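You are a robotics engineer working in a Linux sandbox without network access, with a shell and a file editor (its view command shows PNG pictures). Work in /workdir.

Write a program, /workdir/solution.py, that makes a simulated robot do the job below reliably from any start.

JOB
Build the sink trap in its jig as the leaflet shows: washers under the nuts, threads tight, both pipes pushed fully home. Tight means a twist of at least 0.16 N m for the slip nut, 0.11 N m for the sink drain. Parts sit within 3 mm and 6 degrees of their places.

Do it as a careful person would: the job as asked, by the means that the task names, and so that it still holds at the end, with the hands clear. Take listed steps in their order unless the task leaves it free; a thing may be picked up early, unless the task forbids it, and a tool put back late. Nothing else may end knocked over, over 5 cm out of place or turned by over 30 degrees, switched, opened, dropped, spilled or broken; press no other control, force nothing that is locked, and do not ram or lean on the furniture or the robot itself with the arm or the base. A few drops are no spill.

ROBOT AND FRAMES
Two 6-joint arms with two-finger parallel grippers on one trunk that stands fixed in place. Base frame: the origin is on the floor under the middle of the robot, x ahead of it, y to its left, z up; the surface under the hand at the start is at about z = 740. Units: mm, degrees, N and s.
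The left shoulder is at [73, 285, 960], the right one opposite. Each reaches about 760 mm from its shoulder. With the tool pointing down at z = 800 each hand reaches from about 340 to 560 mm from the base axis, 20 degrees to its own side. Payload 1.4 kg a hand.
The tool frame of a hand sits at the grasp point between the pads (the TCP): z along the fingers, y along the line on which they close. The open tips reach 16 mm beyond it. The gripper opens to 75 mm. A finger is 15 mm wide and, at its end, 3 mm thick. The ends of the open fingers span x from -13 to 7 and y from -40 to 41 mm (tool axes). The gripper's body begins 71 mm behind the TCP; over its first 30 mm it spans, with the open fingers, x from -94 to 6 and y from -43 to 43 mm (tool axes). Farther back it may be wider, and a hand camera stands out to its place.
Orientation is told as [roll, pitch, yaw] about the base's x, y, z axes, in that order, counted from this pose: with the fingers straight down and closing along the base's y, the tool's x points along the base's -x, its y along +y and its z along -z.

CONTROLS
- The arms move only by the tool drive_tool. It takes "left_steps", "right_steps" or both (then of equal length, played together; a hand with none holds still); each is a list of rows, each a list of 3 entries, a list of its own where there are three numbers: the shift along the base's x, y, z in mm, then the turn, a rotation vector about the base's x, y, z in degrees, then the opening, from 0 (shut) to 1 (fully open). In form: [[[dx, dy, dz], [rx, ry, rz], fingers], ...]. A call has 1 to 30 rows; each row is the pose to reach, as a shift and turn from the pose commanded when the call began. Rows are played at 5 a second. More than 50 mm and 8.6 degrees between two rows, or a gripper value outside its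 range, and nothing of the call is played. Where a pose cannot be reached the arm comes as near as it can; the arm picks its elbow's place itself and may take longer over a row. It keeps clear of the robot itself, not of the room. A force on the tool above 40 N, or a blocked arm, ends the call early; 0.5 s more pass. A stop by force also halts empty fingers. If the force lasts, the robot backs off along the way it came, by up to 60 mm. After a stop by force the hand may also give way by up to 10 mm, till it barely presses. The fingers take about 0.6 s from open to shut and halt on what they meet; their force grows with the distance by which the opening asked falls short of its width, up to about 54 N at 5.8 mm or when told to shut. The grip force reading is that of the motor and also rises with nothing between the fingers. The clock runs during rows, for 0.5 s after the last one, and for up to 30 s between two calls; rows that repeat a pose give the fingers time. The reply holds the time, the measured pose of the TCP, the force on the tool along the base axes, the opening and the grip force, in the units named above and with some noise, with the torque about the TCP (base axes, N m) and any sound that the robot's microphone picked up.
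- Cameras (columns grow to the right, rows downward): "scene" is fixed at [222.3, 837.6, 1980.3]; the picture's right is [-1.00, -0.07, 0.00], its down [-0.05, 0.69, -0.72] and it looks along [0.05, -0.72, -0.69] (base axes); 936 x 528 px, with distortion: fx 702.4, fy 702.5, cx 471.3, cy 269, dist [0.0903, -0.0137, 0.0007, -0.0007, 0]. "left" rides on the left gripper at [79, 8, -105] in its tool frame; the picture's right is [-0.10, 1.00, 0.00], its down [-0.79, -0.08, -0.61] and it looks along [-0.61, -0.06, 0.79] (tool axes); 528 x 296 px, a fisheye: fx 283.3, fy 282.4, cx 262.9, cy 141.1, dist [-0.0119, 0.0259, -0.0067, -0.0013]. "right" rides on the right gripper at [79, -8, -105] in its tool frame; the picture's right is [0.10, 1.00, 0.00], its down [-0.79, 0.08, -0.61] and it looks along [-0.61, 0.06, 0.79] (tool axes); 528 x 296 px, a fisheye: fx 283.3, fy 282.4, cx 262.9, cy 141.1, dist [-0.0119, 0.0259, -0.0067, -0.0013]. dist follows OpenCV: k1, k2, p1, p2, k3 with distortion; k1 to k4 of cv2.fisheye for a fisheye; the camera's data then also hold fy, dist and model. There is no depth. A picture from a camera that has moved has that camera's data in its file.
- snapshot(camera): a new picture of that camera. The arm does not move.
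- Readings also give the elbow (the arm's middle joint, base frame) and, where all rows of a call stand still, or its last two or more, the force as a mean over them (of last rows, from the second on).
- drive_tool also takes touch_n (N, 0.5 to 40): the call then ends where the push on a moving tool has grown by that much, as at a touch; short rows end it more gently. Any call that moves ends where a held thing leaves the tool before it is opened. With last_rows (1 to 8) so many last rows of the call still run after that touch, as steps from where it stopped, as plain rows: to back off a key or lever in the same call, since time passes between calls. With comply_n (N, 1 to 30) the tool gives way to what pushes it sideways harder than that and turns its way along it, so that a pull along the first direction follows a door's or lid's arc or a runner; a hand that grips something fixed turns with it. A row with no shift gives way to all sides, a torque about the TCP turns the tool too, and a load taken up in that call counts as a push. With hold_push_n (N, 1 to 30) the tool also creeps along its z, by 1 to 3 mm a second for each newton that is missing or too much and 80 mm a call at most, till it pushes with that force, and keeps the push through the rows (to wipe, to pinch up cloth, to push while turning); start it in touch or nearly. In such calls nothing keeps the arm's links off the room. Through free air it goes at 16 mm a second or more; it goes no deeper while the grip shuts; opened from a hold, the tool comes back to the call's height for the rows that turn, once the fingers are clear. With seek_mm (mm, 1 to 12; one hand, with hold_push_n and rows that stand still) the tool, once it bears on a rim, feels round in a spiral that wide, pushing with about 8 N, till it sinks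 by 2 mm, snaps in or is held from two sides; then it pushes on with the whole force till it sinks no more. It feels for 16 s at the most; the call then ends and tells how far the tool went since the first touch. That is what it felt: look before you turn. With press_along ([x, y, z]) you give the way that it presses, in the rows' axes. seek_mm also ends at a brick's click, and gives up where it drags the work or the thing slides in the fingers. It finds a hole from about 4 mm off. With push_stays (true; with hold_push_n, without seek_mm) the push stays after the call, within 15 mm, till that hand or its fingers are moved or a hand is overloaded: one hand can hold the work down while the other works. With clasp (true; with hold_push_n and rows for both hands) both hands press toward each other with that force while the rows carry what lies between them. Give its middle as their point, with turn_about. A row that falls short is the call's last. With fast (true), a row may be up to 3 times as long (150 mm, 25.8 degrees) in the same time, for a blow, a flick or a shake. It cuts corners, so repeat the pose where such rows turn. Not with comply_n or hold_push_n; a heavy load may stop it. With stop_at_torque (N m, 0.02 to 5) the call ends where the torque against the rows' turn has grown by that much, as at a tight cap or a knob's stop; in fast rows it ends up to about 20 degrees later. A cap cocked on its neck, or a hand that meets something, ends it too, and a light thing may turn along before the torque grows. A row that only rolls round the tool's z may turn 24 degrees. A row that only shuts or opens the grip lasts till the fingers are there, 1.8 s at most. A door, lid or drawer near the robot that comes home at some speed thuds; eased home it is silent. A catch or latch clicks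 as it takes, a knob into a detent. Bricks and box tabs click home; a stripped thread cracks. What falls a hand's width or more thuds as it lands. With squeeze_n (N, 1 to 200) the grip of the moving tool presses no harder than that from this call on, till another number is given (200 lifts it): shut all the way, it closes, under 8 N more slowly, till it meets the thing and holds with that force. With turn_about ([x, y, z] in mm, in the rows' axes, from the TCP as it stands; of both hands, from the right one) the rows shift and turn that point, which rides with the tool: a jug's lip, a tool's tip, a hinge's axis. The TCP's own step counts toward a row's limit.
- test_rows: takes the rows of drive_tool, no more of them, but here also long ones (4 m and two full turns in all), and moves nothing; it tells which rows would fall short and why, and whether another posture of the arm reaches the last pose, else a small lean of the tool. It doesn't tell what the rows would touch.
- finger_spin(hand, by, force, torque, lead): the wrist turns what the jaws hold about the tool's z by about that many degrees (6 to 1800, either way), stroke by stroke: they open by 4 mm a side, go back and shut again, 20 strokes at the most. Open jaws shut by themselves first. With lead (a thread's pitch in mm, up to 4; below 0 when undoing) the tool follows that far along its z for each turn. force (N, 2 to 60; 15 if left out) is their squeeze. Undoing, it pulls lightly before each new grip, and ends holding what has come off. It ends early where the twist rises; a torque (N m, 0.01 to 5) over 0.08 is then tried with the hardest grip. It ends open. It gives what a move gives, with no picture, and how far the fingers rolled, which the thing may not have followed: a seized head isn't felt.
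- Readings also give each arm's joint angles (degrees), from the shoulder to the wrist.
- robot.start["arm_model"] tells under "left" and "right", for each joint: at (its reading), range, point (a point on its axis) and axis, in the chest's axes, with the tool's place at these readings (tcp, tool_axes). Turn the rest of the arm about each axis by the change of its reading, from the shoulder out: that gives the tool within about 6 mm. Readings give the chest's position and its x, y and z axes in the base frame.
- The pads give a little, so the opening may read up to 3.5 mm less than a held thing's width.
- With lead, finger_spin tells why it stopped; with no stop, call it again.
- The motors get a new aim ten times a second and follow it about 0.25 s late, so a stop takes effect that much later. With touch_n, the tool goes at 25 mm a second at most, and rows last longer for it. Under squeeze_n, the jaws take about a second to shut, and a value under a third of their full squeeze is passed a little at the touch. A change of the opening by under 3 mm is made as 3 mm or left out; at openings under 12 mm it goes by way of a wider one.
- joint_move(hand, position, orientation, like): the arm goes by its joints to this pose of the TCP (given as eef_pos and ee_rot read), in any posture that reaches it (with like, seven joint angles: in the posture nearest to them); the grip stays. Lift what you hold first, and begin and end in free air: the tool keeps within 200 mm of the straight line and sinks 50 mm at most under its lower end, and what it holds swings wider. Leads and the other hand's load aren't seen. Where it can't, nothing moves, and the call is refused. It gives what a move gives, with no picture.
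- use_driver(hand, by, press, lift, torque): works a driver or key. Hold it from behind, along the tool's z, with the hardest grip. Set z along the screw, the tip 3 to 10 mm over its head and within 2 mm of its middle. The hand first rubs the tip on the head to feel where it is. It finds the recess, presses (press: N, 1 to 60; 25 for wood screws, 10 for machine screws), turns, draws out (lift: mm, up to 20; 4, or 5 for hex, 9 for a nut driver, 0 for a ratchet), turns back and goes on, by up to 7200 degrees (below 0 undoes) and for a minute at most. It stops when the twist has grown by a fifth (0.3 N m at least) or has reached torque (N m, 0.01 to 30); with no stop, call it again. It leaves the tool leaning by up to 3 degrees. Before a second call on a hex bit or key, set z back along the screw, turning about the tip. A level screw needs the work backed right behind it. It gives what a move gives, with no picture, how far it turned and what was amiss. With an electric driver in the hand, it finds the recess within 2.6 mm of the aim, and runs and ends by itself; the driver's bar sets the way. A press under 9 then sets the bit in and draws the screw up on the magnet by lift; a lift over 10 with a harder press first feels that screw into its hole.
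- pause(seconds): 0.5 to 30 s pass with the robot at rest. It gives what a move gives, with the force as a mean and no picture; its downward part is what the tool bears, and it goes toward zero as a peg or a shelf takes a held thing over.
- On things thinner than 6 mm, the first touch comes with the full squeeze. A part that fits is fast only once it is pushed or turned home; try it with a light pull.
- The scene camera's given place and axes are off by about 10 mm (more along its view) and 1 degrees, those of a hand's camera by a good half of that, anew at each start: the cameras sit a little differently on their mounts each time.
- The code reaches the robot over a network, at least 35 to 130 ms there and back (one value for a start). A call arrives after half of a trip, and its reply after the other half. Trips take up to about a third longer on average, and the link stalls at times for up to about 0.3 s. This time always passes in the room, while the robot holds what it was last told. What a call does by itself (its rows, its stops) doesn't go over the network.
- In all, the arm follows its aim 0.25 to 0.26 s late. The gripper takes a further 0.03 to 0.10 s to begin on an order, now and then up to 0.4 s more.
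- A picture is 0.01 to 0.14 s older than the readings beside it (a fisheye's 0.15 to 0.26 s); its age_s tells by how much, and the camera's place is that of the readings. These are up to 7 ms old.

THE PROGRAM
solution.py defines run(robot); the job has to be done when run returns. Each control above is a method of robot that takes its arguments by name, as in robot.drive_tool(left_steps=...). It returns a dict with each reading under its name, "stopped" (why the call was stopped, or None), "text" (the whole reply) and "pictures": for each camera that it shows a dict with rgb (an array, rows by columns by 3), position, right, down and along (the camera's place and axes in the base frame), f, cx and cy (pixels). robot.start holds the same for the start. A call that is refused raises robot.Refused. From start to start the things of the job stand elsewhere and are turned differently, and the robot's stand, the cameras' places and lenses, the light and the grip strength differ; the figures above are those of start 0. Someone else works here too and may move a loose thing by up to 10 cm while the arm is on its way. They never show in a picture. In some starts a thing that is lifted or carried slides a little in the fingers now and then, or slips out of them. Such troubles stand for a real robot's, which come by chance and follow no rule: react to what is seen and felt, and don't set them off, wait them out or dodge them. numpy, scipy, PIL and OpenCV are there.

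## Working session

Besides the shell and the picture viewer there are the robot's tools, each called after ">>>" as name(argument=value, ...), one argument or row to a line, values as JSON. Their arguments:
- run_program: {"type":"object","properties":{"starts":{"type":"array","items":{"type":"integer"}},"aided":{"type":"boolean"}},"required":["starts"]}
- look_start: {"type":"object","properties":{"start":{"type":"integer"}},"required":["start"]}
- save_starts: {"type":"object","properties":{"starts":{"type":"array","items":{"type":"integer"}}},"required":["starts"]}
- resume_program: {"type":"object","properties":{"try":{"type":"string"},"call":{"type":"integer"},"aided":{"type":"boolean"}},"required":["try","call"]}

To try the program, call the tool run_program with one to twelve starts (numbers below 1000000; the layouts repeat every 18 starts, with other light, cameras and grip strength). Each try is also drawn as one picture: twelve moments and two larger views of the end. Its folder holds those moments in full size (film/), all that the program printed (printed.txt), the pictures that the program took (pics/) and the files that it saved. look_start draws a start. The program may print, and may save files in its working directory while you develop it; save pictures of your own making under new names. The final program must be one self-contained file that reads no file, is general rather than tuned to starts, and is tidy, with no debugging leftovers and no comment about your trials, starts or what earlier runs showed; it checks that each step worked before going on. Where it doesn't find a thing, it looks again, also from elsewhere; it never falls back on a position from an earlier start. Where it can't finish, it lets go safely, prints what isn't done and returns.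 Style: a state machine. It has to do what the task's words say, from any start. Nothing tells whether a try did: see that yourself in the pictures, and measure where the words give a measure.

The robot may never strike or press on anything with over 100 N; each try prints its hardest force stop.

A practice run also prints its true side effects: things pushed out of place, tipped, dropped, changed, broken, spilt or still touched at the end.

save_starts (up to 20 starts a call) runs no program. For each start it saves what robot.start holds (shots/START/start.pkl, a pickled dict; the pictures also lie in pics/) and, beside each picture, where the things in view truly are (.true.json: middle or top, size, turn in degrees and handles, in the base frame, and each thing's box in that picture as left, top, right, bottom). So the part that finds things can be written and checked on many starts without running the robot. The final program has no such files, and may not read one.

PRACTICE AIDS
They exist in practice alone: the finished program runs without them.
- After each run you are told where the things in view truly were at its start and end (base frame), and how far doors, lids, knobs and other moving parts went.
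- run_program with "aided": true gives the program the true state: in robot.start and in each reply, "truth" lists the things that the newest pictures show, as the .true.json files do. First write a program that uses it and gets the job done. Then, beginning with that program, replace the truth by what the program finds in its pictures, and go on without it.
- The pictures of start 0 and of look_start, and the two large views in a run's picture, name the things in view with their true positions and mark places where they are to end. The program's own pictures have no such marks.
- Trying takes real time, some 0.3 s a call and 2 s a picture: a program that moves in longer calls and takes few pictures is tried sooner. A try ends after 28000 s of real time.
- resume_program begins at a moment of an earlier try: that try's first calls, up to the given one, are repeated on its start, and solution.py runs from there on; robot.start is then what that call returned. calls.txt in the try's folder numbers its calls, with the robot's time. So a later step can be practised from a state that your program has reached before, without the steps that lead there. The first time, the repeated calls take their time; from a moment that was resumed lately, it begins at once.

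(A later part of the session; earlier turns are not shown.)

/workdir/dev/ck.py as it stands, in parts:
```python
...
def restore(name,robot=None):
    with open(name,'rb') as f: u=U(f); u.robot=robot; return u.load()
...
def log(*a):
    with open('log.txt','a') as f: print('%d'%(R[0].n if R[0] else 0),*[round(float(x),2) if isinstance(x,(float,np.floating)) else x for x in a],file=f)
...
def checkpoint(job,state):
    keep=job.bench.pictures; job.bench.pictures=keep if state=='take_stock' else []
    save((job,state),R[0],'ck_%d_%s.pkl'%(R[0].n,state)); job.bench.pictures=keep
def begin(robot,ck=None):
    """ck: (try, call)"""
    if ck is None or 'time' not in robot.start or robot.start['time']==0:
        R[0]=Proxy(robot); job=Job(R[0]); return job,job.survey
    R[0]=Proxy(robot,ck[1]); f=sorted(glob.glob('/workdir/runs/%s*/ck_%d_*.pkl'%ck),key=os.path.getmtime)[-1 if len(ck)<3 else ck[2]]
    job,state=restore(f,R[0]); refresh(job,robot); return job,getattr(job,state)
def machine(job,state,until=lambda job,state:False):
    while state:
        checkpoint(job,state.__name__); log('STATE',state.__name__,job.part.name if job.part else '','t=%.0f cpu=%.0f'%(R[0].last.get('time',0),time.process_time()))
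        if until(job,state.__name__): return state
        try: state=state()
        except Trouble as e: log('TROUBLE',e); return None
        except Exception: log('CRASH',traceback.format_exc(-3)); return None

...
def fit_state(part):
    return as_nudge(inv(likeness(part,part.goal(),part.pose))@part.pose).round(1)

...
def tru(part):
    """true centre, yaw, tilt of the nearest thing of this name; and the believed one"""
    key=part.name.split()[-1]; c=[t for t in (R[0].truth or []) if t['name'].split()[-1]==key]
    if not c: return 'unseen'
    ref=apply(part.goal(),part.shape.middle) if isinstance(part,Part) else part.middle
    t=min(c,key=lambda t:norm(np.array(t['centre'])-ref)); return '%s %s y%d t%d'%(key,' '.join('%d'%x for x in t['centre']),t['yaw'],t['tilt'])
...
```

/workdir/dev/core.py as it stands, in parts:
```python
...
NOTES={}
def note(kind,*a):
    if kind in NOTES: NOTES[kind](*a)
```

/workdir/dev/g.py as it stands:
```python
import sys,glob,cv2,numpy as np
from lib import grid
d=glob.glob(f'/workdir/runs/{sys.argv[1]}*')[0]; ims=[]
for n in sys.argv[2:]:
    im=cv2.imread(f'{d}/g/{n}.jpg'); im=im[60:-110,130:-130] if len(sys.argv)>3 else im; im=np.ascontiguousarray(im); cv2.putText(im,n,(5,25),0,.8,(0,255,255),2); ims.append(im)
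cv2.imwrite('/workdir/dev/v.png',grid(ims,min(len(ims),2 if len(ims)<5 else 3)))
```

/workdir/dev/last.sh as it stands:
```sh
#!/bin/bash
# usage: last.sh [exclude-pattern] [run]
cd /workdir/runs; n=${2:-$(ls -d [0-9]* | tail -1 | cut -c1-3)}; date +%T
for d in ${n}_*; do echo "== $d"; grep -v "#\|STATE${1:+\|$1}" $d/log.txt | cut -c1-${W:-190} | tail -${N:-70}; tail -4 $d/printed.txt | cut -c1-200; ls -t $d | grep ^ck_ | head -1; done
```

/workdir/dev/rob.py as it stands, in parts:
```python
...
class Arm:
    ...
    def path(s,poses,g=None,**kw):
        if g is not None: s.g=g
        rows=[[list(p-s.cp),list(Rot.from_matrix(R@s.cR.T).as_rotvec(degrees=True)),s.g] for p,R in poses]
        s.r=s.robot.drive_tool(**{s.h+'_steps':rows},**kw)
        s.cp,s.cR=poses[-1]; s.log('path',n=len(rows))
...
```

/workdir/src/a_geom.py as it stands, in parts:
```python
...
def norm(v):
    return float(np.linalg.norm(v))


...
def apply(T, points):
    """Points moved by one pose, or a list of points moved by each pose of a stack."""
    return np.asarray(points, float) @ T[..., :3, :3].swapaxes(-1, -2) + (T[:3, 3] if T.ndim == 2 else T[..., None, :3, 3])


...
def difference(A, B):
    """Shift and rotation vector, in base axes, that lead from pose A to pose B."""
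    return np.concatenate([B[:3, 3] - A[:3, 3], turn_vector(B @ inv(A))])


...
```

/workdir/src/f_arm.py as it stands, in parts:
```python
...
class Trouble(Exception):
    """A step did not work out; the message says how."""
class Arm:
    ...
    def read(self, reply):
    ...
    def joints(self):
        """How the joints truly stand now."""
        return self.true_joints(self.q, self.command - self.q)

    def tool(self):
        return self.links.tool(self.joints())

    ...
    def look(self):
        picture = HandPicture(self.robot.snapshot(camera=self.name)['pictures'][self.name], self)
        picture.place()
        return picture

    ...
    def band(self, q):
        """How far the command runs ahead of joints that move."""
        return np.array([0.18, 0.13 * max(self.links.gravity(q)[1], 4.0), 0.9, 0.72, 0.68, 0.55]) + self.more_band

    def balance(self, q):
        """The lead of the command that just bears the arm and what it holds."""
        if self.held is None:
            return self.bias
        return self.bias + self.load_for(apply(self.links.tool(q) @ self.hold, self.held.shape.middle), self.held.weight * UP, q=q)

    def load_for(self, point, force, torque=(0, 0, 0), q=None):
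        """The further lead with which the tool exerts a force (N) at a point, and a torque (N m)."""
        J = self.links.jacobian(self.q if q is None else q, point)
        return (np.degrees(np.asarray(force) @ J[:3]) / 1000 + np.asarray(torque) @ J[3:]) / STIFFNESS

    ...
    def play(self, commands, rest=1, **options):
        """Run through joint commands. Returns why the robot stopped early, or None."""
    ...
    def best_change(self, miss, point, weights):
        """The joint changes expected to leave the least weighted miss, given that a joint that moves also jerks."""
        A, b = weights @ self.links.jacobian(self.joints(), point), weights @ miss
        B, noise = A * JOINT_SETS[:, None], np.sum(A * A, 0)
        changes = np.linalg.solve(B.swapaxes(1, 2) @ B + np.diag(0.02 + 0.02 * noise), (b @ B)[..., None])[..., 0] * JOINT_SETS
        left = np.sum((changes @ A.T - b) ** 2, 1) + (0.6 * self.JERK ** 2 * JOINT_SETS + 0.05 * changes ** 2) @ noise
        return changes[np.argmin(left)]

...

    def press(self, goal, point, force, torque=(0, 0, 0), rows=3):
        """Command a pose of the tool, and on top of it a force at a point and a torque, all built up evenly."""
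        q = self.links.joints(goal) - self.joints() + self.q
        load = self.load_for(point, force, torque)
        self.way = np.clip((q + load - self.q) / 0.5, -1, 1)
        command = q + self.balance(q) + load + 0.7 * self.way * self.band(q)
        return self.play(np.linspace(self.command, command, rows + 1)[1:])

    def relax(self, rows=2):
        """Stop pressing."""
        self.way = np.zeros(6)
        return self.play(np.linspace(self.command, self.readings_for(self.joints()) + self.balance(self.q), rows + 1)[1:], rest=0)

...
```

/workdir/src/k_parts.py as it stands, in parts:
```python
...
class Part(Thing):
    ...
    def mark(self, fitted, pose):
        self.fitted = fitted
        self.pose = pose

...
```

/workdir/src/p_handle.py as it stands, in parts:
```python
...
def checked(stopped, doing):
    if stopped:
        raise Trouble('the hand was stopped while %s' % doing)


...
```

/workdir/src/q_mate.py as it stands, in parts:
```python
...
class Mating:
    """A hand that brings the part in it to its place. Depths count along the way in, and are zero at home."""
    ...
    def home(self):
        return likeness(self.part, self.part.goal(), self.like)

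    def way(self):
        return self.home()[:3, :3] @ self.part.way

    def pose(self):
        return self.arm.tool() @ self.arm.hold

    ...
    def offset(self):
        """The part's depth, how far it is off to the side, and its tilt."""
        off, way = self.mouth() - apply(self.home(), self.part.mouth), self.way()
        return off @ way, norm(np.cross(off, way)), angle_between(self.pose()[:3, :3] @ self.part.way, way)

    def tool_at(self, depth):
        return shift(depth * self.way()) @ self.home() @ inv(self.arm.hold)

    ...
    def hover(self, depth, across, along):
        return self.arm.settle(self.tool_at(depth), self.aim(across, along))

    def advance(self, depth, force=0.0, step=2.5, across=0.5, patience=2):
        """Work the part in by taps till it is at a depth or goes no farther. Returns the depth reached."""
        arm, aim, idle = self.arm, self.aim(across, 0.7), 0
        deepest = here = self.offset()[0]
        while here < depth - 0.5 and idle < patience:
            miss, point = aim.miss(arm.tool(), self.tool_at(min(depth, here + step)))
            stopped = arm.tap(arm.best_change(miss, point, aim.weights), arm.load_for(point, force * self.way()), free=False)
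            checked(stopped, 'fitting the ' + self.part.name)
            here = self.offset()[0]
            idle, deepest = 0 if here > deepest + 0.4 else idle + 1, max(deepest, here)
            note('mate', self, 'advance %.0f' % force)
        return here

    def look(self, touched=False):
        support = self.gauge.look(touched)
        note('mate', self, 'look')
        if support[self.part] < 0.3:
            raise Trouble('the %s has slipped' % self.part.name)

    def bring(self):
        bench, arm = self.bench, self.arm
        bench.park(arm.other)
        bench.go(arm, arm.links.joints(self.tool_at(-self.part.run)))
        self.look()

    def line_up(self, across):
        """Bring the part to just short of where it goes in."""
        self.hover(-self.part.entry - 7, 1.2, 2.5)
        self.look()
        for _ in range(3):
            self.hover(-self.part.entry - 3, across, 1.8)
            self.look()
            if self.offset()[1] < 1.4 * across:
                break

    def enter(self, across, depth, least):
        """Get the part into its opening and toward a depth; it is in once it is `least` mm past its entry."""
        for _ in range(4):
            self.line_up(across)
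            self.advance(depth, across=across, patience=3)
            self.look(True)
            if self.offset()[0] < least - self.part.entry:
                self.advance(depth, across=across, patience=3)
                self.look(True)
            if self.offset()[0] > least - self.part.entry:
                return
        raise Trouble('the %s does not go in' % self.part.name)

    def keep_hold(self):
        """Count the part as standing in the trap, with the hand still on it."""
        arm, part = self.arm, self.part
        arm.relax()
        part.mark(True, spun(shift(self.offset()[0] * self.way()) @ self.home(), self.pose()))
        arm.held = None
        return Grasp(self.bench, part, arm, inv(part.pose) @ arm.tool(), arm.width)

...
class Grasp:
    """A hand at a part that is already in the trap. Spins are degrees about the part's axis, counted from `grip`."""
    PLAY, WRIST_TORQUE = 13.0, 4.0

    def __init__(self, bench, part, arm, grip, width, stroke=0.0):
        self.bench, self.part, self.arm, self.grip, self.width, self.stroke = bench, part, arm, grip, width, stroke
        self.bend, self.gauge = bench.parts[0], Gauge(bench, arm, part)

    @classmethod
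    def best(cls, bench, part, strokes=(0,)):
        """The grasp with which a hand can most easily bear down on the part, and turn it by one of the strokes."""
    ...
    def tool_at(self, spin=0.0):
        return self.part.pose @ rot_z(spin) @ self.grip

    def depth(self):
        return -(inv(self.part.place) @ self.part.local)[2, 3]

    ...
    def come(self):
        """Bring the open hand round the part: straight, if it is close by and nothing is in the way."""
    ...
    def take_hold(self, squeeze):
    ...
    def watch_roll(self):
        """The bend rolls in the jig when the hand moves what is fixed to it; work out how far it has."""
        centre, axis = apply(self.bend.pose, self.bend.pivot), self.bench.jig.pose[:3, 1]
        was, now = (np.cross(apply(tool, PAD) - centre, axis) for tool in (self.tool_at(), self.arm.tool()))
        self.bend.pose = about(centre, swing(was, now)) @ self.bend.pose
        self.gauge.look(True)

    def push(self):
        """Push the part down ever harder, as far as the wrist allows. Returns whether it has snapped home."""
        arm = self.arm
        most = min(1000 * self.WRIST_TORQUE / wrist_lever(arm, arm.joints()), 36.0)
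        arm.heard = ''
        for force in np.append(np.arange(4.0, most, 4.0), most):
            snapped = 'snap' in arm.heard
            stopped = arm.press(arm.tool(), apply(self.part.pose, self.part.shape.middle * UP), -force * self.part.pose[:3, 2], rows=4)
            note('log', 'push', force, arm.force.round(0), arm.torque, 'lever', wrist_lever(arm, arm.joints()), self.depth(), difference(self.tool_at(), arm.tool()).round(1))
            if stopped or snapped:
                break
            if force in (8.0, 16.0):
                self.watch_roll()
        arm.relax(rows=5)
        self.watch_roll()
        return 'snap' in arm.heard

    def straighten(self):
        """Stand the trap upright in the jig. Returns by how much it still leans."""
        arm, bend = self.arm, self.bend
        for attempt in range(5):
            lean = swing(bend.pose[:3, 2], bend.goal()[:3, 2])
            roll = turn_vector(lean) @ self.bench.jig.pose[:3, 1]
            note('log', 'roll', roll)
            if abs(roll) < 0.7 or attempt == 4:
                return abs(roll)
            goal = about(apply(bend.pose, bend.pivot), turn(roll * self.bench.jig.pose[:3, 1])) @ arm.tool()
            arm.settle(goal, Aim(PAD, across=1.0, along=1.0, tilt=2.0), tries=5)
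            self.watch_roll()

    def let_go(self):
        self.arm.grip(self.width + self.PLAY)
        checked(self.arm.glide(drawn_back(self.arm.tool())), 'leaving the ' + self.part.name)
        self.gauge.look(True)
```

>>> resume_program(
  try="048_start3",
  call=701,
  aided=true,
)

```text
start 3: the program ran to its end; ended at 1505 s after 154 calls; force stops 0; side effects: tr arm is still touched; picture: runs/050_start3/film.png
truly, at the start (base frame, mm): trap bend middle [462.0, 214.0, 760.0], turned -86.0 degrees; slip washer middle [400.0, -109.0, 767.0], turned -110.0 degrees; slip washer middle [375.0, -175.0, 767.0], turned -110.0 degrees; wall flange middle [515.0, 473.0, 748.0], turned 51.0 degrees; tailpiece gasket middle [351.0, -241.0, 767.0], turned -110.0 degrees; drain strainer middle [650.0, -163.0, 757.0], turned -48.0 degrees; slip nut middle [326.0, 272.0, 750.0], turned 149.0 degrees; slip nut middle [370.0, 443.0, 750.0], turned 153.0 degrees; chrome tailpiece middle [613.0, -283.0, 756.0], turned 68.0 degrees; wall arm middle [467.0, -449.0, 756.0], turned -23.0 degrees; sink drain middle [591.0, 356.0, 759.0], turned -114.0 degrees; peg board middle [407.0, -192.0, 757.0], turned -110.0 degrees
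truly, at the end (base frame, mm): trap bend middle [510.0, 25.0, 817.0], turned -90.0 degrees; slip washer middle [509.0, -11.0, 865.0], turned -91.0 degrees; wall flange middle [515.0, 473.0, 748.0], turned 51.0 degrees; tailpiece gasket middle [351.0, -241.0, 767.0], turned -110.0 degrees; drain strainer middle [650.0, -163.0, 757.0], turned -48.0 degrees; slip nut middle [509.0, -12.0, 864.0], turned -6.0 degrees; slip nut middle [510.0, 69.0, 878.0], turned -68.0 degrees; chrome tailpiece middle [509.0, 70.0, 894.0], turned 111.0 degrees; wall arm middle [504.0, -80.0, 927.0], turned -90.0 degrees; sink drain middle [591.0, 356.0, 759.0], turned -114.0 degrees; peg board middle [406.0, -192.0, 757.0], turned -110.0 degrees; trap leaflet middle [768.0, 150.0, 873.0], turned -90.0 degrees
```

```bash
cd /workdir; N=90 dev/last.sh advance
```

```text
16:44:50
== 050_start3
732    look depth -6.2 side 0.0 tilt 3.4 F [-2.  0.  0.] w 30.8
737    look depth -0.7 side 0.7 tilt 2.5 F [ 0. -0.  2.] w 30.8
737 tailpiece 510 59 900 y109 t5 bend 510 25 817 y-90 t4
738 grasp 323.3 left 29.39 32 0
756 tailpiece 511 60 900 y110 t3 bend 510 25 817 y-90 t3 [-4.1 -0.   0.1  0.1  3.2 -0.7]
757 push 4.0 [-1.  0.  4.] [-0.07 -0.07 -0.02] lever 76.97 -1.02 [-1.  -1.1 -0.8  0.7 -0.8  0.4]
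758 push 8.0 [ 2. -0. 12.] [-0.13 -0.01 -0.01] lever 77.01 -1.02 [-0.8 -0.1 -1.3  0.8 -0.9  0.6]
760 push 12.0 [ 0.  0. 14.] [-0.25 -0.1  -0.02] lever 74.71 -0.85 [-1.1 -0.6 -2.   2.3 -0.5  0.3]
761 push 16.0 [ 1.  1. 18.] [-0.33 -0.09  0.03] lever 74.99 -0.85 [-0.8 -0.4 -2.2  2.  -0.4  0.7]
763 push 20.0 [ 1. -0. 20.] [-0.37 -0.21  0.02] lever 74.38 -0.65 [-1.1  1.  -3.6  1.7 -0.6  1.4]
764 SOUND heard snap
764 push 24.0 [ 2.  1. 25.] [-0.62  0.02 -0.09] lever 71.6 -0.65 [-2.6  2.1 -8.7  0.8  0.7  2.3]
765 STOPPED drive_tool stopped in row 5 (left hand): the arm was blocked; the commanded pose is now the measured one
765 push 28.0 [-0.  2.  4.] [-0.09  0.07 -0.06] lever 70.12 -0.65 [-3.9  4.7 -6.6  0.4  1.2  3. ]
767 True -0.06 tailpiece 509 66 896 y111 t1 bend 510 25 817 y-89 t1 [ 0.4  0.2  0.1  0.4 -1.1  0.2]
767 roll 1.07
773 roll 0.92
779 roll 1.09
785 roll 1.06
791 roll 1.06
791 0.42 tailpiece 510 66 896 y111 t1 bend 510 25 817 y-90 t1 [ 0.8  0.2  0.3  0.6 -1.1 -0.4]
794 0.42 tailpiece 509 70 894 y111 t4 bend 510 25 817 y-90 t4 [ 3.6  0.3  0.5  0.9 -3.9 -0.5]
794 PLAN wall arm pick r z75 t15 j3=91 o22 | pass>l z75 | place l z75 t77 j3=122 o22
799   spotted wall arm 0.92 [-2.1  0.3 -0.7 -0.3  1.   0.1]
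806   reached 0.75 [-0.8  0.1  1.  -0.3  0.2 -0. ]
807   closed 30.8 32.0 59.0
809 PLAN wall arm pass>l z75 | place l z75 t77 j3=122 o22
830   reached 0.97 [ 0.7 -1.6  0.1  1.1  0.7 -0.5]
831   closed 31.2 32.0 58.0
835 PLAN wall arm place l z75 t77 j3=122 o14
837    look depth -52.3 side 4.5 tilt 1.1 F [-4.  3.  0.] w 30.8
846    look depth -44.2 side 0.9 tilt 1.2 F [-0. -1. -0.] w 30.8
855    look depth -39.5 side 0.7 tilt 0.8 F [1. 0. 0.] w 30.8
855 CK arm 504 -80 927 y-90 t4
ck_855_place.pkl
```

```bash
cd /workdir/dev; python - <<'E'
from ck import *
job,st=restore('../runs/048_start3/ck_701_place.pkl'); b=job.bench; a=job.m.arm; part=job.part; m=job.m
def show(q,pt,Fs):
    print(q)
    for F in Fs:
        L=a.load_for(pt,-F*UP,q=q); L=L+.7*np.sign(L)*a.band(q); d=difference(a.links.tool(q),a.links.tool(q+L)); print(F,L.round(1),d.round(0),round(norm(d[:3])),round(norm(d[3:])))
show(a.links.joints(m.tool_at(0)),apply(m.home(),(0,0,0)),(20,25))
part.mark(True,m.home()); a.held=None; g=Grasp.best(b,part); show(a.links.joints(g.tool_at()),apply(m.home(),(0,0,0)),(20,24,28))
E
```

```text
[  8.32  46.83  85.    33.42  27.87 106.27]
20 [ 0.   7.5  4.3  5.4 19.1  0.4] [ -39.   28. -130.   21.   14.    2.] 138 26
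25 [ 0.   9.2  5.2  6.6 23.8  0.4] [ -53.   39. -156.   27.   17.    2.] 169 32
[28.9  35.41 74.38 41.01 91.53 -3.19]
20 [ 0.   7.9  5.2 10.  -1.4  0.8] [-74.  35. -92.  10.  21.   0.] 123 23
24 [ 0.   9.3  6.2 11.8 -1.6  0.8] [ -89.   43. -104.   12.   25.    0.] 143 27
28 [ 0.  10.7  7.1 13.7 -1.8  0.9] [-104.   51. -115.   14.   29.    0.] 163 32
```

```bash
cd /workdir; python - <<'E'
p='src/f_arm.py'; s=open(p).read()
old=s[s.index("    def press("):s.index("    def relax(")]
s=s.replace(old,'''    def pressing(self, point, force):
        """The command with which the tool, where it stands, exerts a force at a point."""
        load = self.load_for(point, force)
        return self.q + self.balance(self.q) + load + 0.7 * np.clip(load / 0.5, -1, 1) * self.band(self.q)

    def can_keep(self, command):
        """Whether the robot lets the arm stay this far behind its command."""
        lead = difference(self.links.tool(self.q), self.links.tool(command))
        return norm(lead[:3]) < 135 and norm(lead[3:]) < 27

''')
open(p,'w').write(s)
p='src/q_mate.py'; s=open(p).read()
old=s[s.index("    def push("):s.index("    def straighten(")]
s=s.replace(old,'''    def push(self):
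        """Push the part down ever harder, the hardest pushes only briefly. Returns whether it has snapped home."""
        arm = self.arm
        arm.heard = ''
        for force in np.arange(4.0, 37.0, 4.0):
            snapped = 'snap' in arm.heard
            command = arm.pressing(apply(self.part.pose, 15 * UP), -force * self.part.pose[:3, 2])
            if arm.can_keep(command):
                arm.play(np.linspace(arm.command, command, 4)[1:])
            elif not snapped:
                arm.play([command, command, arm.command], rest=0)
            note('log', 'push', force, arm.can_keep(command), arm.force.round(0), arm.torque, self.depth(), difference(self.tool_at(), arm.tool()).round(1))
            if snapped:
                break
            if force in (8.0, 16.0):
                self.watch_roll()
        arm.relax(rows=5)
        self.watch_roll()
        return 'snap' in arm.heard

''')
s=s.replace("    PLAY, WRIST_TORQUE = 13.0, 4.0","    PLAY = 13.0")
open(p,'w').write(s)
E
cat > solution.py <<'E'
import sys; sys.path.insert(0,'/workdir/dev')
from ck import *
def run(robot):
    job,state=begin(robot,('050_start3',855)); b=job.bench; part=job.part; m=job.m; a=m.arm; bend=b.parts[0]
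    m.advance(-20,0,patience=3); m.look(True);m.advance(-3,0,patience=3); m.look(True); m.advance(3,2); m.look(True); log(tru(part),tru(bend))
    g=m.keep_hold(); g=Grasp.best(b,part); g.come(); g.take_hold(200); log(tru(part),tru(bend),fit_state(bend),fit_state(part))
    ok=g.push(); log(ok,g.depth(),tru(part),tru(bend),fit_state(bend),fit_state(part))
    a=g.arm; pt=apply(part.pose,15*UP); base=a.pressing(pt,-18*UP); a.play([base],rest=2)
    for F in (28,32,36):
        c=a.pressing(pt,-F*UP); st=a.play([c,c,base],rest=0); log(F,st,a.force)
        if st: a.play([a.pressing(pt,-18*UP)],rest=2)
    a.relax(5); g.watch_roll()
    g.straighten(); log(g.depth(),tru(part),tru(bend),fit_state(bend)); g.let_go(); log(g.depth(),tru(part),tru(bend),fit_state(bend),fit_state(part))
    if not machine(job,job.choose,lambda j,st:st=='place'): return
    part=job.part; m=job.m=Mating(b,part,job.move); m.bring(); a=m.arm
    m.line_up(.5); checkpoint(job,'place'); log('CK',tru(part))
E
```

```text
(no output)
```

>>> resume_program(
  try="050_start3",
  call=855,
  aided=true,
)

```text
start 3: the program crashed; ended at 1548 s after 30 calls; force stops 0; side effects: none; picture: runs/051_start3/film.png
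truly, at the start (base frame, mm): trap bend middle [462.0, 214.0, 760.0], turned -86.0 degrees; slip washer middle [400.0, -109.0, 767.0], turned -110.0 degrees; slip washer middle [375.0, -175.0, 767.0], turned -110.0 degrees; wall flange middle [515.0, 473.0, 748.0], turned 51.0 degrees; tailpiece gasket middle [351.0, -241.0, 767.0], turned -110.0 degrees; drain strainer middle [650.0, -163.0, 757.0], turned -48.0 degrees; slip nut middle [326.0, 272.0, 750.0], turned 149.0 degrees; slip nut middle [370.0, 443.0, 750.0], turned 153.0 degrees; chrome tailpiece middle [613.0, -283.0, 756.0], turned 68.0 degrees; wall arm middle [467.0, -449.0, 756.0], turned -23.0 degrees; sink drain middle [591.0, 356.0, 759.0], turned -114.0 degrees; peg board middle [407.0, -192.0, 757.0], turned -110.0 degrees
truly, at the end (base frame, mm): trap bend middle [510.0, 25.0, 817.0], turned -90.0 degrees; slip washer middle [509.0, -11.0, 865.0], turned -91.0 degrees; wall flange middle [515.0, 473.0, 748.0], turned 51.0 degrees; tailpiece gasket middle [351.0, -241.0, 767.0], turned -110.0 degrees; drain strainer middle [650.0, -165.0, 757.0], turned -50.0 degrees; slip nut middle [509.0, -12.0, 863.0], turned -6.0 degrees; slip nut middle [509.0, 69.0, 879.0], turned -68.0 degrees; chrome tailpiece middle [509.0, 70.0, 894.0], turned 111.0 degrees; wall arm middle [691.0, -99.0, 756.0], turned -37.0 degrees; sink drain middle [591.0, 356.0, 759.0], turned -114.0 degrees; peg board middle [406.0, -192.0, 757.0], turned -110.0 degrees; trap leaflet middle [768.0, 150.0, 873.0], turned -90.0 degrees
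Traceback (most recent call last):
  File "solution.py", line 6, in run
    g=m.keep_hold(); g=Grasp.best(b,part); g.come(); g.take_hold(200); log(tru(part),tru(bend),fit_state(bend),fit_state(part))
                                                     ~~~~~~~~~~~^^^^^
  File "/workdir/src/q_mate.py", line 183, in take_hold
    raise Trouble('the fingers did not close on the ' + self.part.name)
core.Trouble: the fingers did not close on the wall arm
```

```bash
cd /workdir; N=90 dev/last.sh advance
```

```text
16:55:25
== 051_start3
862    look depth -35.9 side 1.5 tilt 1.3 F [-1. -0.  1.] w 30.8
866    look depth -35.8 side 1.6 tilt 1.5 F [-2.  0.  1.] w 30.8
869    look depth -35.5 side 1.7 tilt 1.6 F [-1.  0.  1.] w 30.8
869 arm 505 -81 925 y-90 t5 bend 510 25 817 y-90 t4
870 grasp 357.56 left 63.77 32.0 0
                                                     ~~~~~~~~~~~^^^^^
  File "/workdir/src/q_mate.py", line 183, in take_hold
    raise Trouble('the fingers did not close on the ' + self.part.name)
core.Trouble: the fingers did not close on the wall arm
```

```bash
cd /workdir/dev; grep "#\|advance" ../runs/051_start3/log.txt | cut -c1-300 | head -20; cp ../runs/050_start3/g/855.jpg ../runs/050_start3/g/846.jpg ../runs/051_start3/g/; python g.py 051 855 866; python -c "
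import cv2;im=cv2.imread('/workdir/runs/051_start3/g/866.jpg');cv2.imwrite('/workdir/dev/v.png',im)"
```

```text
856    advance 0 depth -38.6 side 0.6 tilt 0.7 F [ 1. -0. -0.] w 30.8
857    advance 0 depth -38.2 side 1.0 tilt 1.1 F [-1.  0. -1.] w 30.8
858    advance 0 depth -36.3 side 1.7 tilt 1.0 F [-0. -0.  0.] w 30.8
859    advance 0 depth -36.3 side 0.9 tilt 1.3 F [ 0. -0. -1.] w 30.8
860    advance 0 depth -36.3 side 1.6 tilt 1.3 F [-1.  1.  0.] w 30.8
861    advance 0 depth -36.3 side 0.7 tilt 1.5 F [-1. -0.  1.] w 30.8
862 #gauge l jig 0.93/520 bend 0.99/98 washer 0.00/0 washer 0.00/3 nut 0.00/0 nut 0.80/119 tailpiece 0.00/0 arm 0.96/137 drift [ 0.1 -0.   0.1  0.  -0.2  0.1] arm [-0.9 -0.2  0.2  0.   0.7  0.2] bend [ 0.2 -0.1 -0.   0.1 -0.2 -0.1]
863    advance 0 depth -35.9 side 1.4 tilt 1.3 F [0. 0. 0.] w 30.8
864    advance 0 depth -35.9 side 1.5 tilt 1.7 F [-1.  0.  0.] w 30.8
865    advance 0 depth -35.7 side 1.5 tilt 1.6 F [-2.  0.  1.] w 30.8
866 #gauge l jig 0.94/519 bend 1.00/101 washer 0.00/0 washer 0.00/3 nut 0.00/0 nut 0.77/119 tailpiece 0.00/0 arm 0.95/135 drift [-0.  -0.   0.  -0.  -0.  -0.1] arm [-0.3 -0.   0.1 -0.1  0.2 -0. ] bend [ 0.2 -0.1 -0.   0.1 -0.1 -0. ]
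867    advance 2 depth -36.8 side 2.7 tilt 1.8 F [-0.  1.  1.] w 30.8
868    advance 2 depth -36.7 side 2.1 tilt 1.7 F [-1.  0.  1.] w 30.8
869 #gauge l jig 0.93/519 bend 0.98/96 washer 0.00/0 washer 0.00/3 nut 0.00/0 nut 0.80/119 tailpiece 0.00/0 arm 0.95/137 drift [-0.1  0.1  0.   0.1 -0.  -0. ] arm [-0.2 -0.   0.1 -0.1  0.1 -0. ] bend [ 0.1 -0.1 -0.   0.2 -0.1  0. ]
877 #gauge l jig 0.00/0 bend 0.00/0 washer 0.00/0 washer 0.00/0 nut 0.72/29 nut 0.95/20 tailpiece 0.81/135 arm 0.07/44 drift [ 0.  -0.1 -0.   0.1 -0.1  0.3] arm [ 0. -0.  0. -0. -0.  0.] bend [-0.   0.1 -0.   0.   0.4 -0.4]
879 #gauge l jig 0.00/0 bend 0.00/0 washer 0.00/0 washer 0.00/0 nut 0.50/114 nut 0.89/9 tailpiece 0.69/154 arm 0.08/36 drift [-0.   0.1 -0.  -0.  -0.  -0. ] arm [ 0.  -0.  -0.  -0.   0.  -0.1] bend [-0.  -0.   0.   0.1 -0.3 -0. ]
882 #gauge l jig 0.00/0 bend 0.00/0 washer 0.00/0 washer 0.00/0 nut 0.20/176 nut 0.00/0 tailpiece 0.49/161 arm 0.78/45 drift [ 0.3  0.1  0.2  0.4 -0.7  0.1] arm [-0.   0.  -0.1 -0.4  0.   2.9] bend [-0.1  0.2  0.  -0.8 -1.4  0.5]
```

View /workdir/dev/v.png

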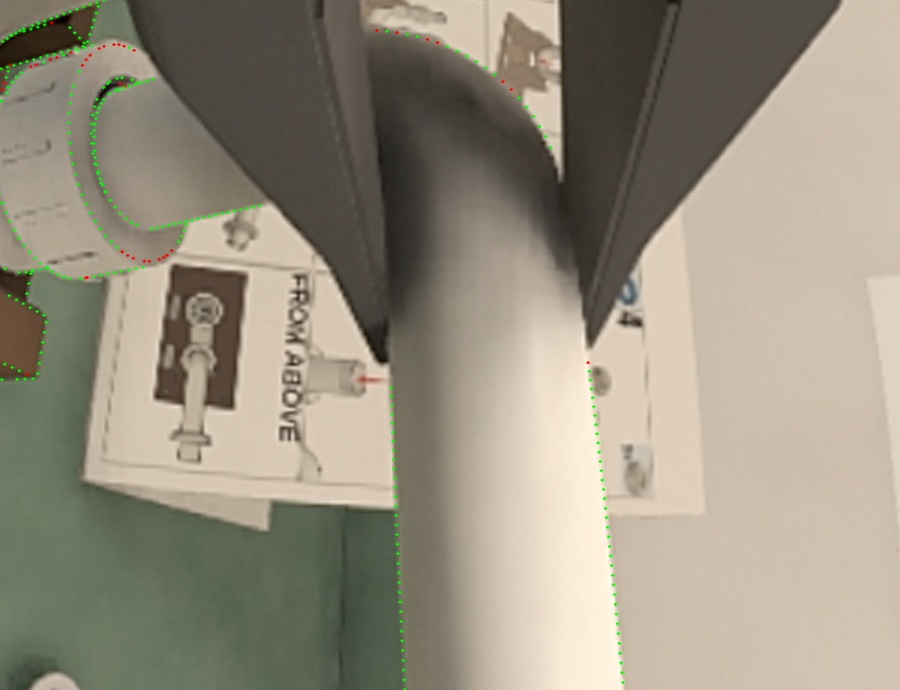

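```bash
cd /workdir; python - <<'E'
p='src/q_mate.py'; s=open(p).read()
old=s[s.index("    def advance("):s.index("    def look(self, touched")]
s=s.replace(old,'''    def advance(self, depth, force=0.0, step=2.5, across=0.5, along=0.7, patience=2):
        """Work the part in by taps till it is at a depth or goes no farther. Returns the depth reached."""
        arm, aim, idle = self.arm, self.aim(across, along), 0
        deepest = here = self.offset()[0]
        while here < depth - 0.5 and idle < patience:
            miss, point = aim.miss(arm.tool(), self.tool_at(min(depth + along, here + step)))
            stopped = arm.tap(arm.best_change(miss, point, aim.weights), arm.load_for(point, force * self.way()), free=False)
            checked(stopped, 'fitting the ' + self.part.name)
            here = self.offset()[0]
            idle, deepest = 0 if here > deepest + 0.4 else idle + 1, max(deepest, here)
            note('mate', self, 'advance %.0f' % force)
        return here

''')
old=s[s.index("    def line_up("):s.index("    def keep_hold(")]
s=s.replace(old,'''    def line_up(self, across):
        """Bring the part to just short of where it goes in."""
        if self.offset()[0] < -self.part.entry - 9:
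            self.hover(-self.part.entry - 7, 1.2, 2.5)
            self.look()
        for _ in range(3):
            self.hover(-self.part.entry - 3, across, 1.8)
            self.look()
            if self.offset()[1] < 1.4 * across:
                break

    def enter(self, across, least):
        """Get the part `least` mm into its opening, lining it up afresh whenever it lands on the rim."""
        inside = least - self.part.entry
        for _ in range(12):
            self.line_up(across)
            for along in (2.0, 1.0):
                self.advance(inside + 1.5, step=4.0, across=across, along=along)
                self.look(True)
                if self.offset()[0] > inside:
                    return
                if self.offset()[1] > 1.6 * across:
                    break
        raise Trouble('the %s does not go in' % self.part.name)

''')
open(p,'w').write(s)
E
cat > solution.py <<'E'
import sys; sys.path.insert(0,'/workdir/dev')
from ck import *
def run(robot):
    job,state=begin(robot,('050_start3',855)); b=job.bench; part=job.part; m=job.m; a=m.arm; bend=b.parts[0]
    NOTES['tap']=lambda a,c,d:log('#tap',c.round(2),d.round(2))
    m.enter(.5,3.5); NOTES.pop('tap')
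    m.advance(-20,0,patience=3); m.look(True);m.advance(-3,0,patience=3); m.look(True); m.advance(3,2); m.look(True); log(tru(part),tru(bend))
    if m.offset()[0]<-6: checkpoint(job,'place'); return
    g=m.keep_hold(); g=Grasp.best(b,part); g.come(); g.take_hold(200); log(tru(part),tru(bend),fit_state(bend),fit_state(part))
    ok=g.push(); log(ok,g.depth(),tru(part),tru(bend),fit_state(bend),fit_state(part))
    a=g.arm; pt=apply(part.pose,15*UP); base=a.pressing(pt,-18*UP); a.play([base],rest=2)
    for F in (28,32,36):
        c=a.pressing(pt,-F*UP); st=a.play([c,c,base],rest=0); log(F,st,a.force)
        if st: a.play([a.pressing(pt,-18*UP)],rest=2)
    a.relax(5); g.watch_roll()
    g.straighten(); log(g.depth(),tru(part),tru(bend),fit_state(bend)); g.let_go(); log(g.depth(),tru(part),tru(bend),fit_state(bend),fit_state(part))
    if not machine(job,job.choose,lambda j,st:st=='place'): return
    part=job.part; m=job.m=Mating(b,part,job.move); m.bring(); a=m.arm
    m.line_up(.5); checkpoint(job,'place'); log('CK',tru(part))
E
```

```text
(no output)
```

>>> resume_program(
  try="050_start3",
  call=855,
  aided=true,
)

```text
start 3: the program ran to its end; ended at 1746 s after 177 calls; force stops 0; side effects: tr flange is still touched; picture: runs/052_start3/film.png
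truly, at the start (base frame, mm): trap bend middle [462.0, 214.0, 760.0], turned -86.0 degrees; slip washer middle [400.0, -109.0, 767.0], turned -110.0 degrees; slip washer middle [375.0, -175.0, 767.0], turned -110.0 degrees; wall flange middle [515.0, 473.0, 748.0], turned 51.0 degrees; tailpiece gasket middle [351.0, -241.0, 767.0], turned -110.0 degrees; drain strainer middle [650.0, -163.0, 757.0], turned -48.0 degrees; slip nut middle [326.0, 272.0, 750.0], turned 149.0 degrees; slip nut middle [370.0, 443.0, 750.0], turned 153.0 degrees; chrome tailpiece middle [613.0, -283.0, 756.0], turned 68.0 degrees; wall arm middle [467.0, -449.0, 756.0], turned -23.0 degrees; sink drain middle [591.0, 356.0, 759.0], turned -114.0 degrees; peg board middle [407.0, -192.0, 757.0], turned -110.0 degrees
truly, at the end (base frame, mm): trap bend middle [510.0, 25.0, 817.0], turned -90.0 degrees; wall flange middle [494.0, -176.0, 912.0], turned -5.0 degrees; tailpiece gasket middle [351.0, -241.0, 767.0], turned -110.0 degrees; drain strainer middle [650.0, -163.0, 757.0], turned -48.0 degrees; slip nut middle [508.0, -13.0, 863.0], turned -6.0 degrees; slip nut middle [508.0, 67.0, 879.0], turned -68.0 degrees; chrome tailpiece middle [507.0, 68.0, 895.0], turned 111.0 degrees; wall arm middle [503.0, -82.0, 884.0], turned -94.0 degrees; sink drain middle [591.0, 356.0, 759.0], turned -114.0 degrees; peg board middle [406.0, -192.0, 757.0], turned -110.0 degrees; trap leaflet middle [768.0, 150.0, 873.0], turned -90.0 degrees
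```

```bash
cd /workdir; N=90 dev/last.sh advance; grep -v "#gauge" runs/052*/log.txt | head -40 | cut -c1-150
```

```text
17:06:23
== 052_start3
864    look depth -42.5 side 2.4 tilt 1.6 F [-1.  0. -0.] w 30.8
866    look depth -41.2 side 0.5 tilt 0.9 F [-2.  0. -0.] w 30.8
870    look depth -31.2 side 2.5 tilt 0.3 F [0. 0. 0.] w 30.8
880    look depth -20.5 side 1.4 tilt 2.1 F [0. 1. 1.] w 30.8
889    look depth -17.7 side 1.2 tilt 2.5 F [-0.  1.  1.] w 30.8
900    look depth -4.4 side 0.8 tilt 4.8 F [-1.  0.  1.] w 30.8
900 arm 507 -79 893 y-92 t5 bend 510 25 817 y-90 t4
901 grasp 384.2 left 32.95 32.0 0
920 arm 503 -80 887 y-94 t4 bend 510 25 817 y-90 t4 [ 3.4  2.3  0.4  1.6 -2.9  0.2] [-0.1 -0.1  3.1 -0.   0.4 -4.2]
921 push 4.0 True [ 5. -3. 10.] [ 0.3   0.07 -0.02] -3.07 [ 1.3 -0.6  1.4  0.1  0.6 -0.4]
922 push 8.0 True [ 3. -2. 13.] [0.34 0.08 0.01] -3.07 [ 1.2 -1.2  1.5  0.3  0.4 -0.4]
924 push 12.0 True [ 2. -2. 16.] [0.47 0.14 0.01] -3.11 [ 0.3 -1.3  1.3  0.1  1.2 -0.7]
925 push 16.0 True [-1.  1. 18.] [0.4  0.04 0.01] -3.11 [-0.1 -2.3  1.2  0.2  1.2 -0.8]
927 SOUND heard snap
927 push 20.0 True [-4.  2. 20.] [0.31 0.05 0.01] -3.16 [-1.7 -2.7  0.4  0.2  0.8 -0.7]
928 push 24.0 True [ 1. -2. 25.] [ 0.51  0.15 -0.04] -3.16 [-2.1 -2.1 -1.2  0.5  1.  -0.6]
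930 True -3.29 arm 502 -81 885 y-94 t4 bend 509 25 817 y-90 t4 [ 1.1  2.   0.4  1.4 -0.6 -0.1] [ 0.2 -0.1  3.3 -0.1 -0.7 -4.8]
932 STOPPED drive_tool stopped in row 4 (left hand): the arm was blocked; the commanded pose is now the measured one
932 28 stopped in row 4 (left hand): the arm was blocked; the commanded pose is now the measured one [-0.4  0.4  4.5]
934 STOPPED drive_tool stopped in row 4 (left hand): the arm was blocked; the commanded pose is now the measured one
934 32 stopped in row 4 (left hand): the arm was blocked; the commanded pose is now the measured one [-1.2  0.5  3.1]
936 STOPPED drive_tool stopped in row 3 (left hand): the arm was blocked; the commanded pose is now the measured one
936 36 stopped in row 3 (left hand): the arm was blocked; the commanded pose is now the measured one [-2.6  1.   1.5]
939 roll -0.97
942 roll -1.49
948 roll -0.65
948 -3.37 arm 502 -81 884 y-94 t3 bend 509 25 817 y-90 t3 [ 0.1  1.2  0.5  1.1  0.7 -0. ]
951 -2.87 arm 503 -82 884 y-94 t3 bend 510 25 817 y-90 t3 [0.2 1.3 0.4 1.6 0.4 0.5] [ 0.6  0.1  2.9  0.7 -1.8 -5.1]
951 PLAN wall flange pick l z14 t22 j3=86 o17 | pass>r z3 | place r z3 t75 j3=140 o17
956   spotted wall flange 0.7 [-2.7  0.9 -3.7  0.4 -0.7 -0.5]
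962   reached 0.77 [ 0.4  0.2  1.1  0.2 -0.3 -0.2]
963   closed 56.2 58 59.8
965 PLAN wall flange pass>r z3 | place r z3 t75 j3=140 o17
988   reached 0.71 [-1.  -0.2 -0.1 -0.  -0.3 -1.2]
989   closed 56.9 58 59.5
993 PLAN wall flange place r z5 t79 j3=144 o17
996    look depth -58.7 side 4.9 tilt 5.6 F [-3.  0.  2.] w 56.9
1005    look depth -42.7 side 2.3 tilt 7.7 F [-1. -0.  0.] w 56.9
1014    look depth -37.5 side 3.9 tilt 0.8 F [-0. -1. -0.] w 56.9
1023    look depth -40.0 side 2.2 tilt 1.6 F [-1. -0.  0.] w 56.9
1032    look depth -40.6 side 4.3 tilt 1.2 F [-1. -1.  1.] w 56.9
1032 CK flange 494 -176 912 y-5 t90
ck_1032_place.pkl
856 #tap [0.  0.  0.  0.  0.2 0. ] [-0.07  0.01 -0.02  0.08  0.36  0.05]
857 #tap [0.   0.   0.   0.   0.   0.87] [-0.16 -0.01  0.01 -0.08 -0.08  0.72]
858 #tap [ 0.    0.    0.    0.   -0.42  0.  ] [ 0.07  0.    0.01 -0.01 -0.59  0.  ]
859 #tap [ 0.    0.    0.    0.    0.   -0.82] [ 0.06 -0.01 -0.    0.    0.01 -0.75]
860 #tap [0.  0.  0.  0.  0.2 0. ] [-0.14 -0.   -0.01  0.    0.06 -0.  ]
861 #tap [0.   0.   0.   0.17 0.   0.74] [-0.07 -0.02 -0.02  0.11 -0.09  0.5 ]
862 #tap [0.   0.   0.   0.2  0.   0.53] [ 0.02  0.02 -0.02  0.4   0.01  0.72]
863 #tap [ 0.   -0.19  0.    0.    0.   -0.28] [ 0.04 -0.56  0.05 -0.06  0.03 -0.28]
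864    look depth -42.5 side 2.4 tilt 1.6 F [-1.  0. -0.] w 30.8
865 #tap [ 0.    0.26  0.    0.    0.48 -0.49] [-0.04  0.2  -0.02 -0.04  0.39 -0.54]
866    look depth -41.2 side 0.5 tilt 0.9 F [-2.  0. -0.] w 30.8
867 #tap [ 0.    0.33  0.    0.    0.   -0.11] [ 0.1   0.58 -0.01  0.01 -0.03 -0.23]
867    advance 0 depth -35.9 side 1.2 tilt 0.2 F [-0.  0.  1.] w 30.8
868 #tap [ 0.    0.81  0.   -1.04  0.27  0.  ] [ 0.16  1.08 -0.03 -1.69  0.68  0.04]
868    advance 0 depth -32.9 side 0.9 tilt 0.8 F [-1.  1.  0.] w 30.8
869 #tap [ 0.    0.31  0.    0.    0.   -0.24] [-0.13  0.25 -0.01  0.   -0.   -0.43]
869    advance 0 depth -30.8 side 1.3 tilt 0.5 F [0. 0. 0.] w 30.8
870    look depth -31.2 side 2.5 tilt 0.3 F [0. 0. 0.] w 30.8
871    advance 0 depth -30.8 side 2.0 tilt 0.7 F [-1.  1. -0.] w 30.8
872    advance 0 depth -30.2 side 1.0 tilt 0.8 F [-1.  1. -0.] w 30.8
873    advance 0 depth -30.1 side 0.6 tilt 1.0 F [-1.  2. -0.] w 30.8
874    advance 0 depth -30.0 side 1.7 tilt 1.0 F [-3.  1. -0.] w 30.8
875    advance 0 depth -29.6 side 1.2 tilt 1.1 F [-1.  2. -0.] w 30.8
876    advance 0 depth -24.3 side 1.8 tilt 0.6 F [1. 1. 0.] w 30.8
877    advance 0 depth -21.4 side 0.6 tilt 1.2 F [-0. -0. -1.] w 30.8
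878    advance 0 depth -21.5 side 0.5 tilt 1.2 F [ 1.  1. -0.] w 30.8
879    advance 0 depth -20.3 side 0.7 tilt 1.5 F [0. 1. 1.] w 30.8
880    look depth -20.5 side 1.4 tilt 2.1 F [0. 1. 1.] w 30.8
881    advance 0 depth -20.1 side 0.6 tilt 2.2 F [-1.  2. -0.] w 30.8
882    advance 0 depth -20.1 side 0.9 tilt 2.2 F [ 0. -0.  1.] w 30.8
883    advance 0 depth -19.7 side 0.6 tilt 2.2 F [ 0.  0. -1.] w 30.8
884    advance 0 depth -19.0 side 1.0 tilt 2.2 F [0. 0. 1.] w 30.8
885    advance 0 depth -17.8 side 0.9 tilt 2.2 F [-0.  1.  0.] w 30.8
886    advance 0 depth -17.8 side 0.7 tilt 2.2 F [-1.  1. -1.] w 30.8
887    advance 0 depth -17.7 side 0.9 tilt 2.2 F [-2.  1.  1.] w 30.8
888    advance 0 depth -17.7 side 0.4 tilt 2.2 F [-0.  1.  1.] w 30.8
889    look depth -17.7 side 1.2 tilt 2.5 F [-0.  1.  1.] w 30.8
890    advance 2 depth -17.1 side 1.7 tilt 2.6 F [1. 0. 1.] w 30.8
891    advance 2 depth -16.6 side 1.1 tilt 2.7 F [ 2.  0. -0.] w 30.8
892    advance 2 depth -14.3 side 3.3 tilt 2.8 F [ 0. -0.  1.] w 30.8
```

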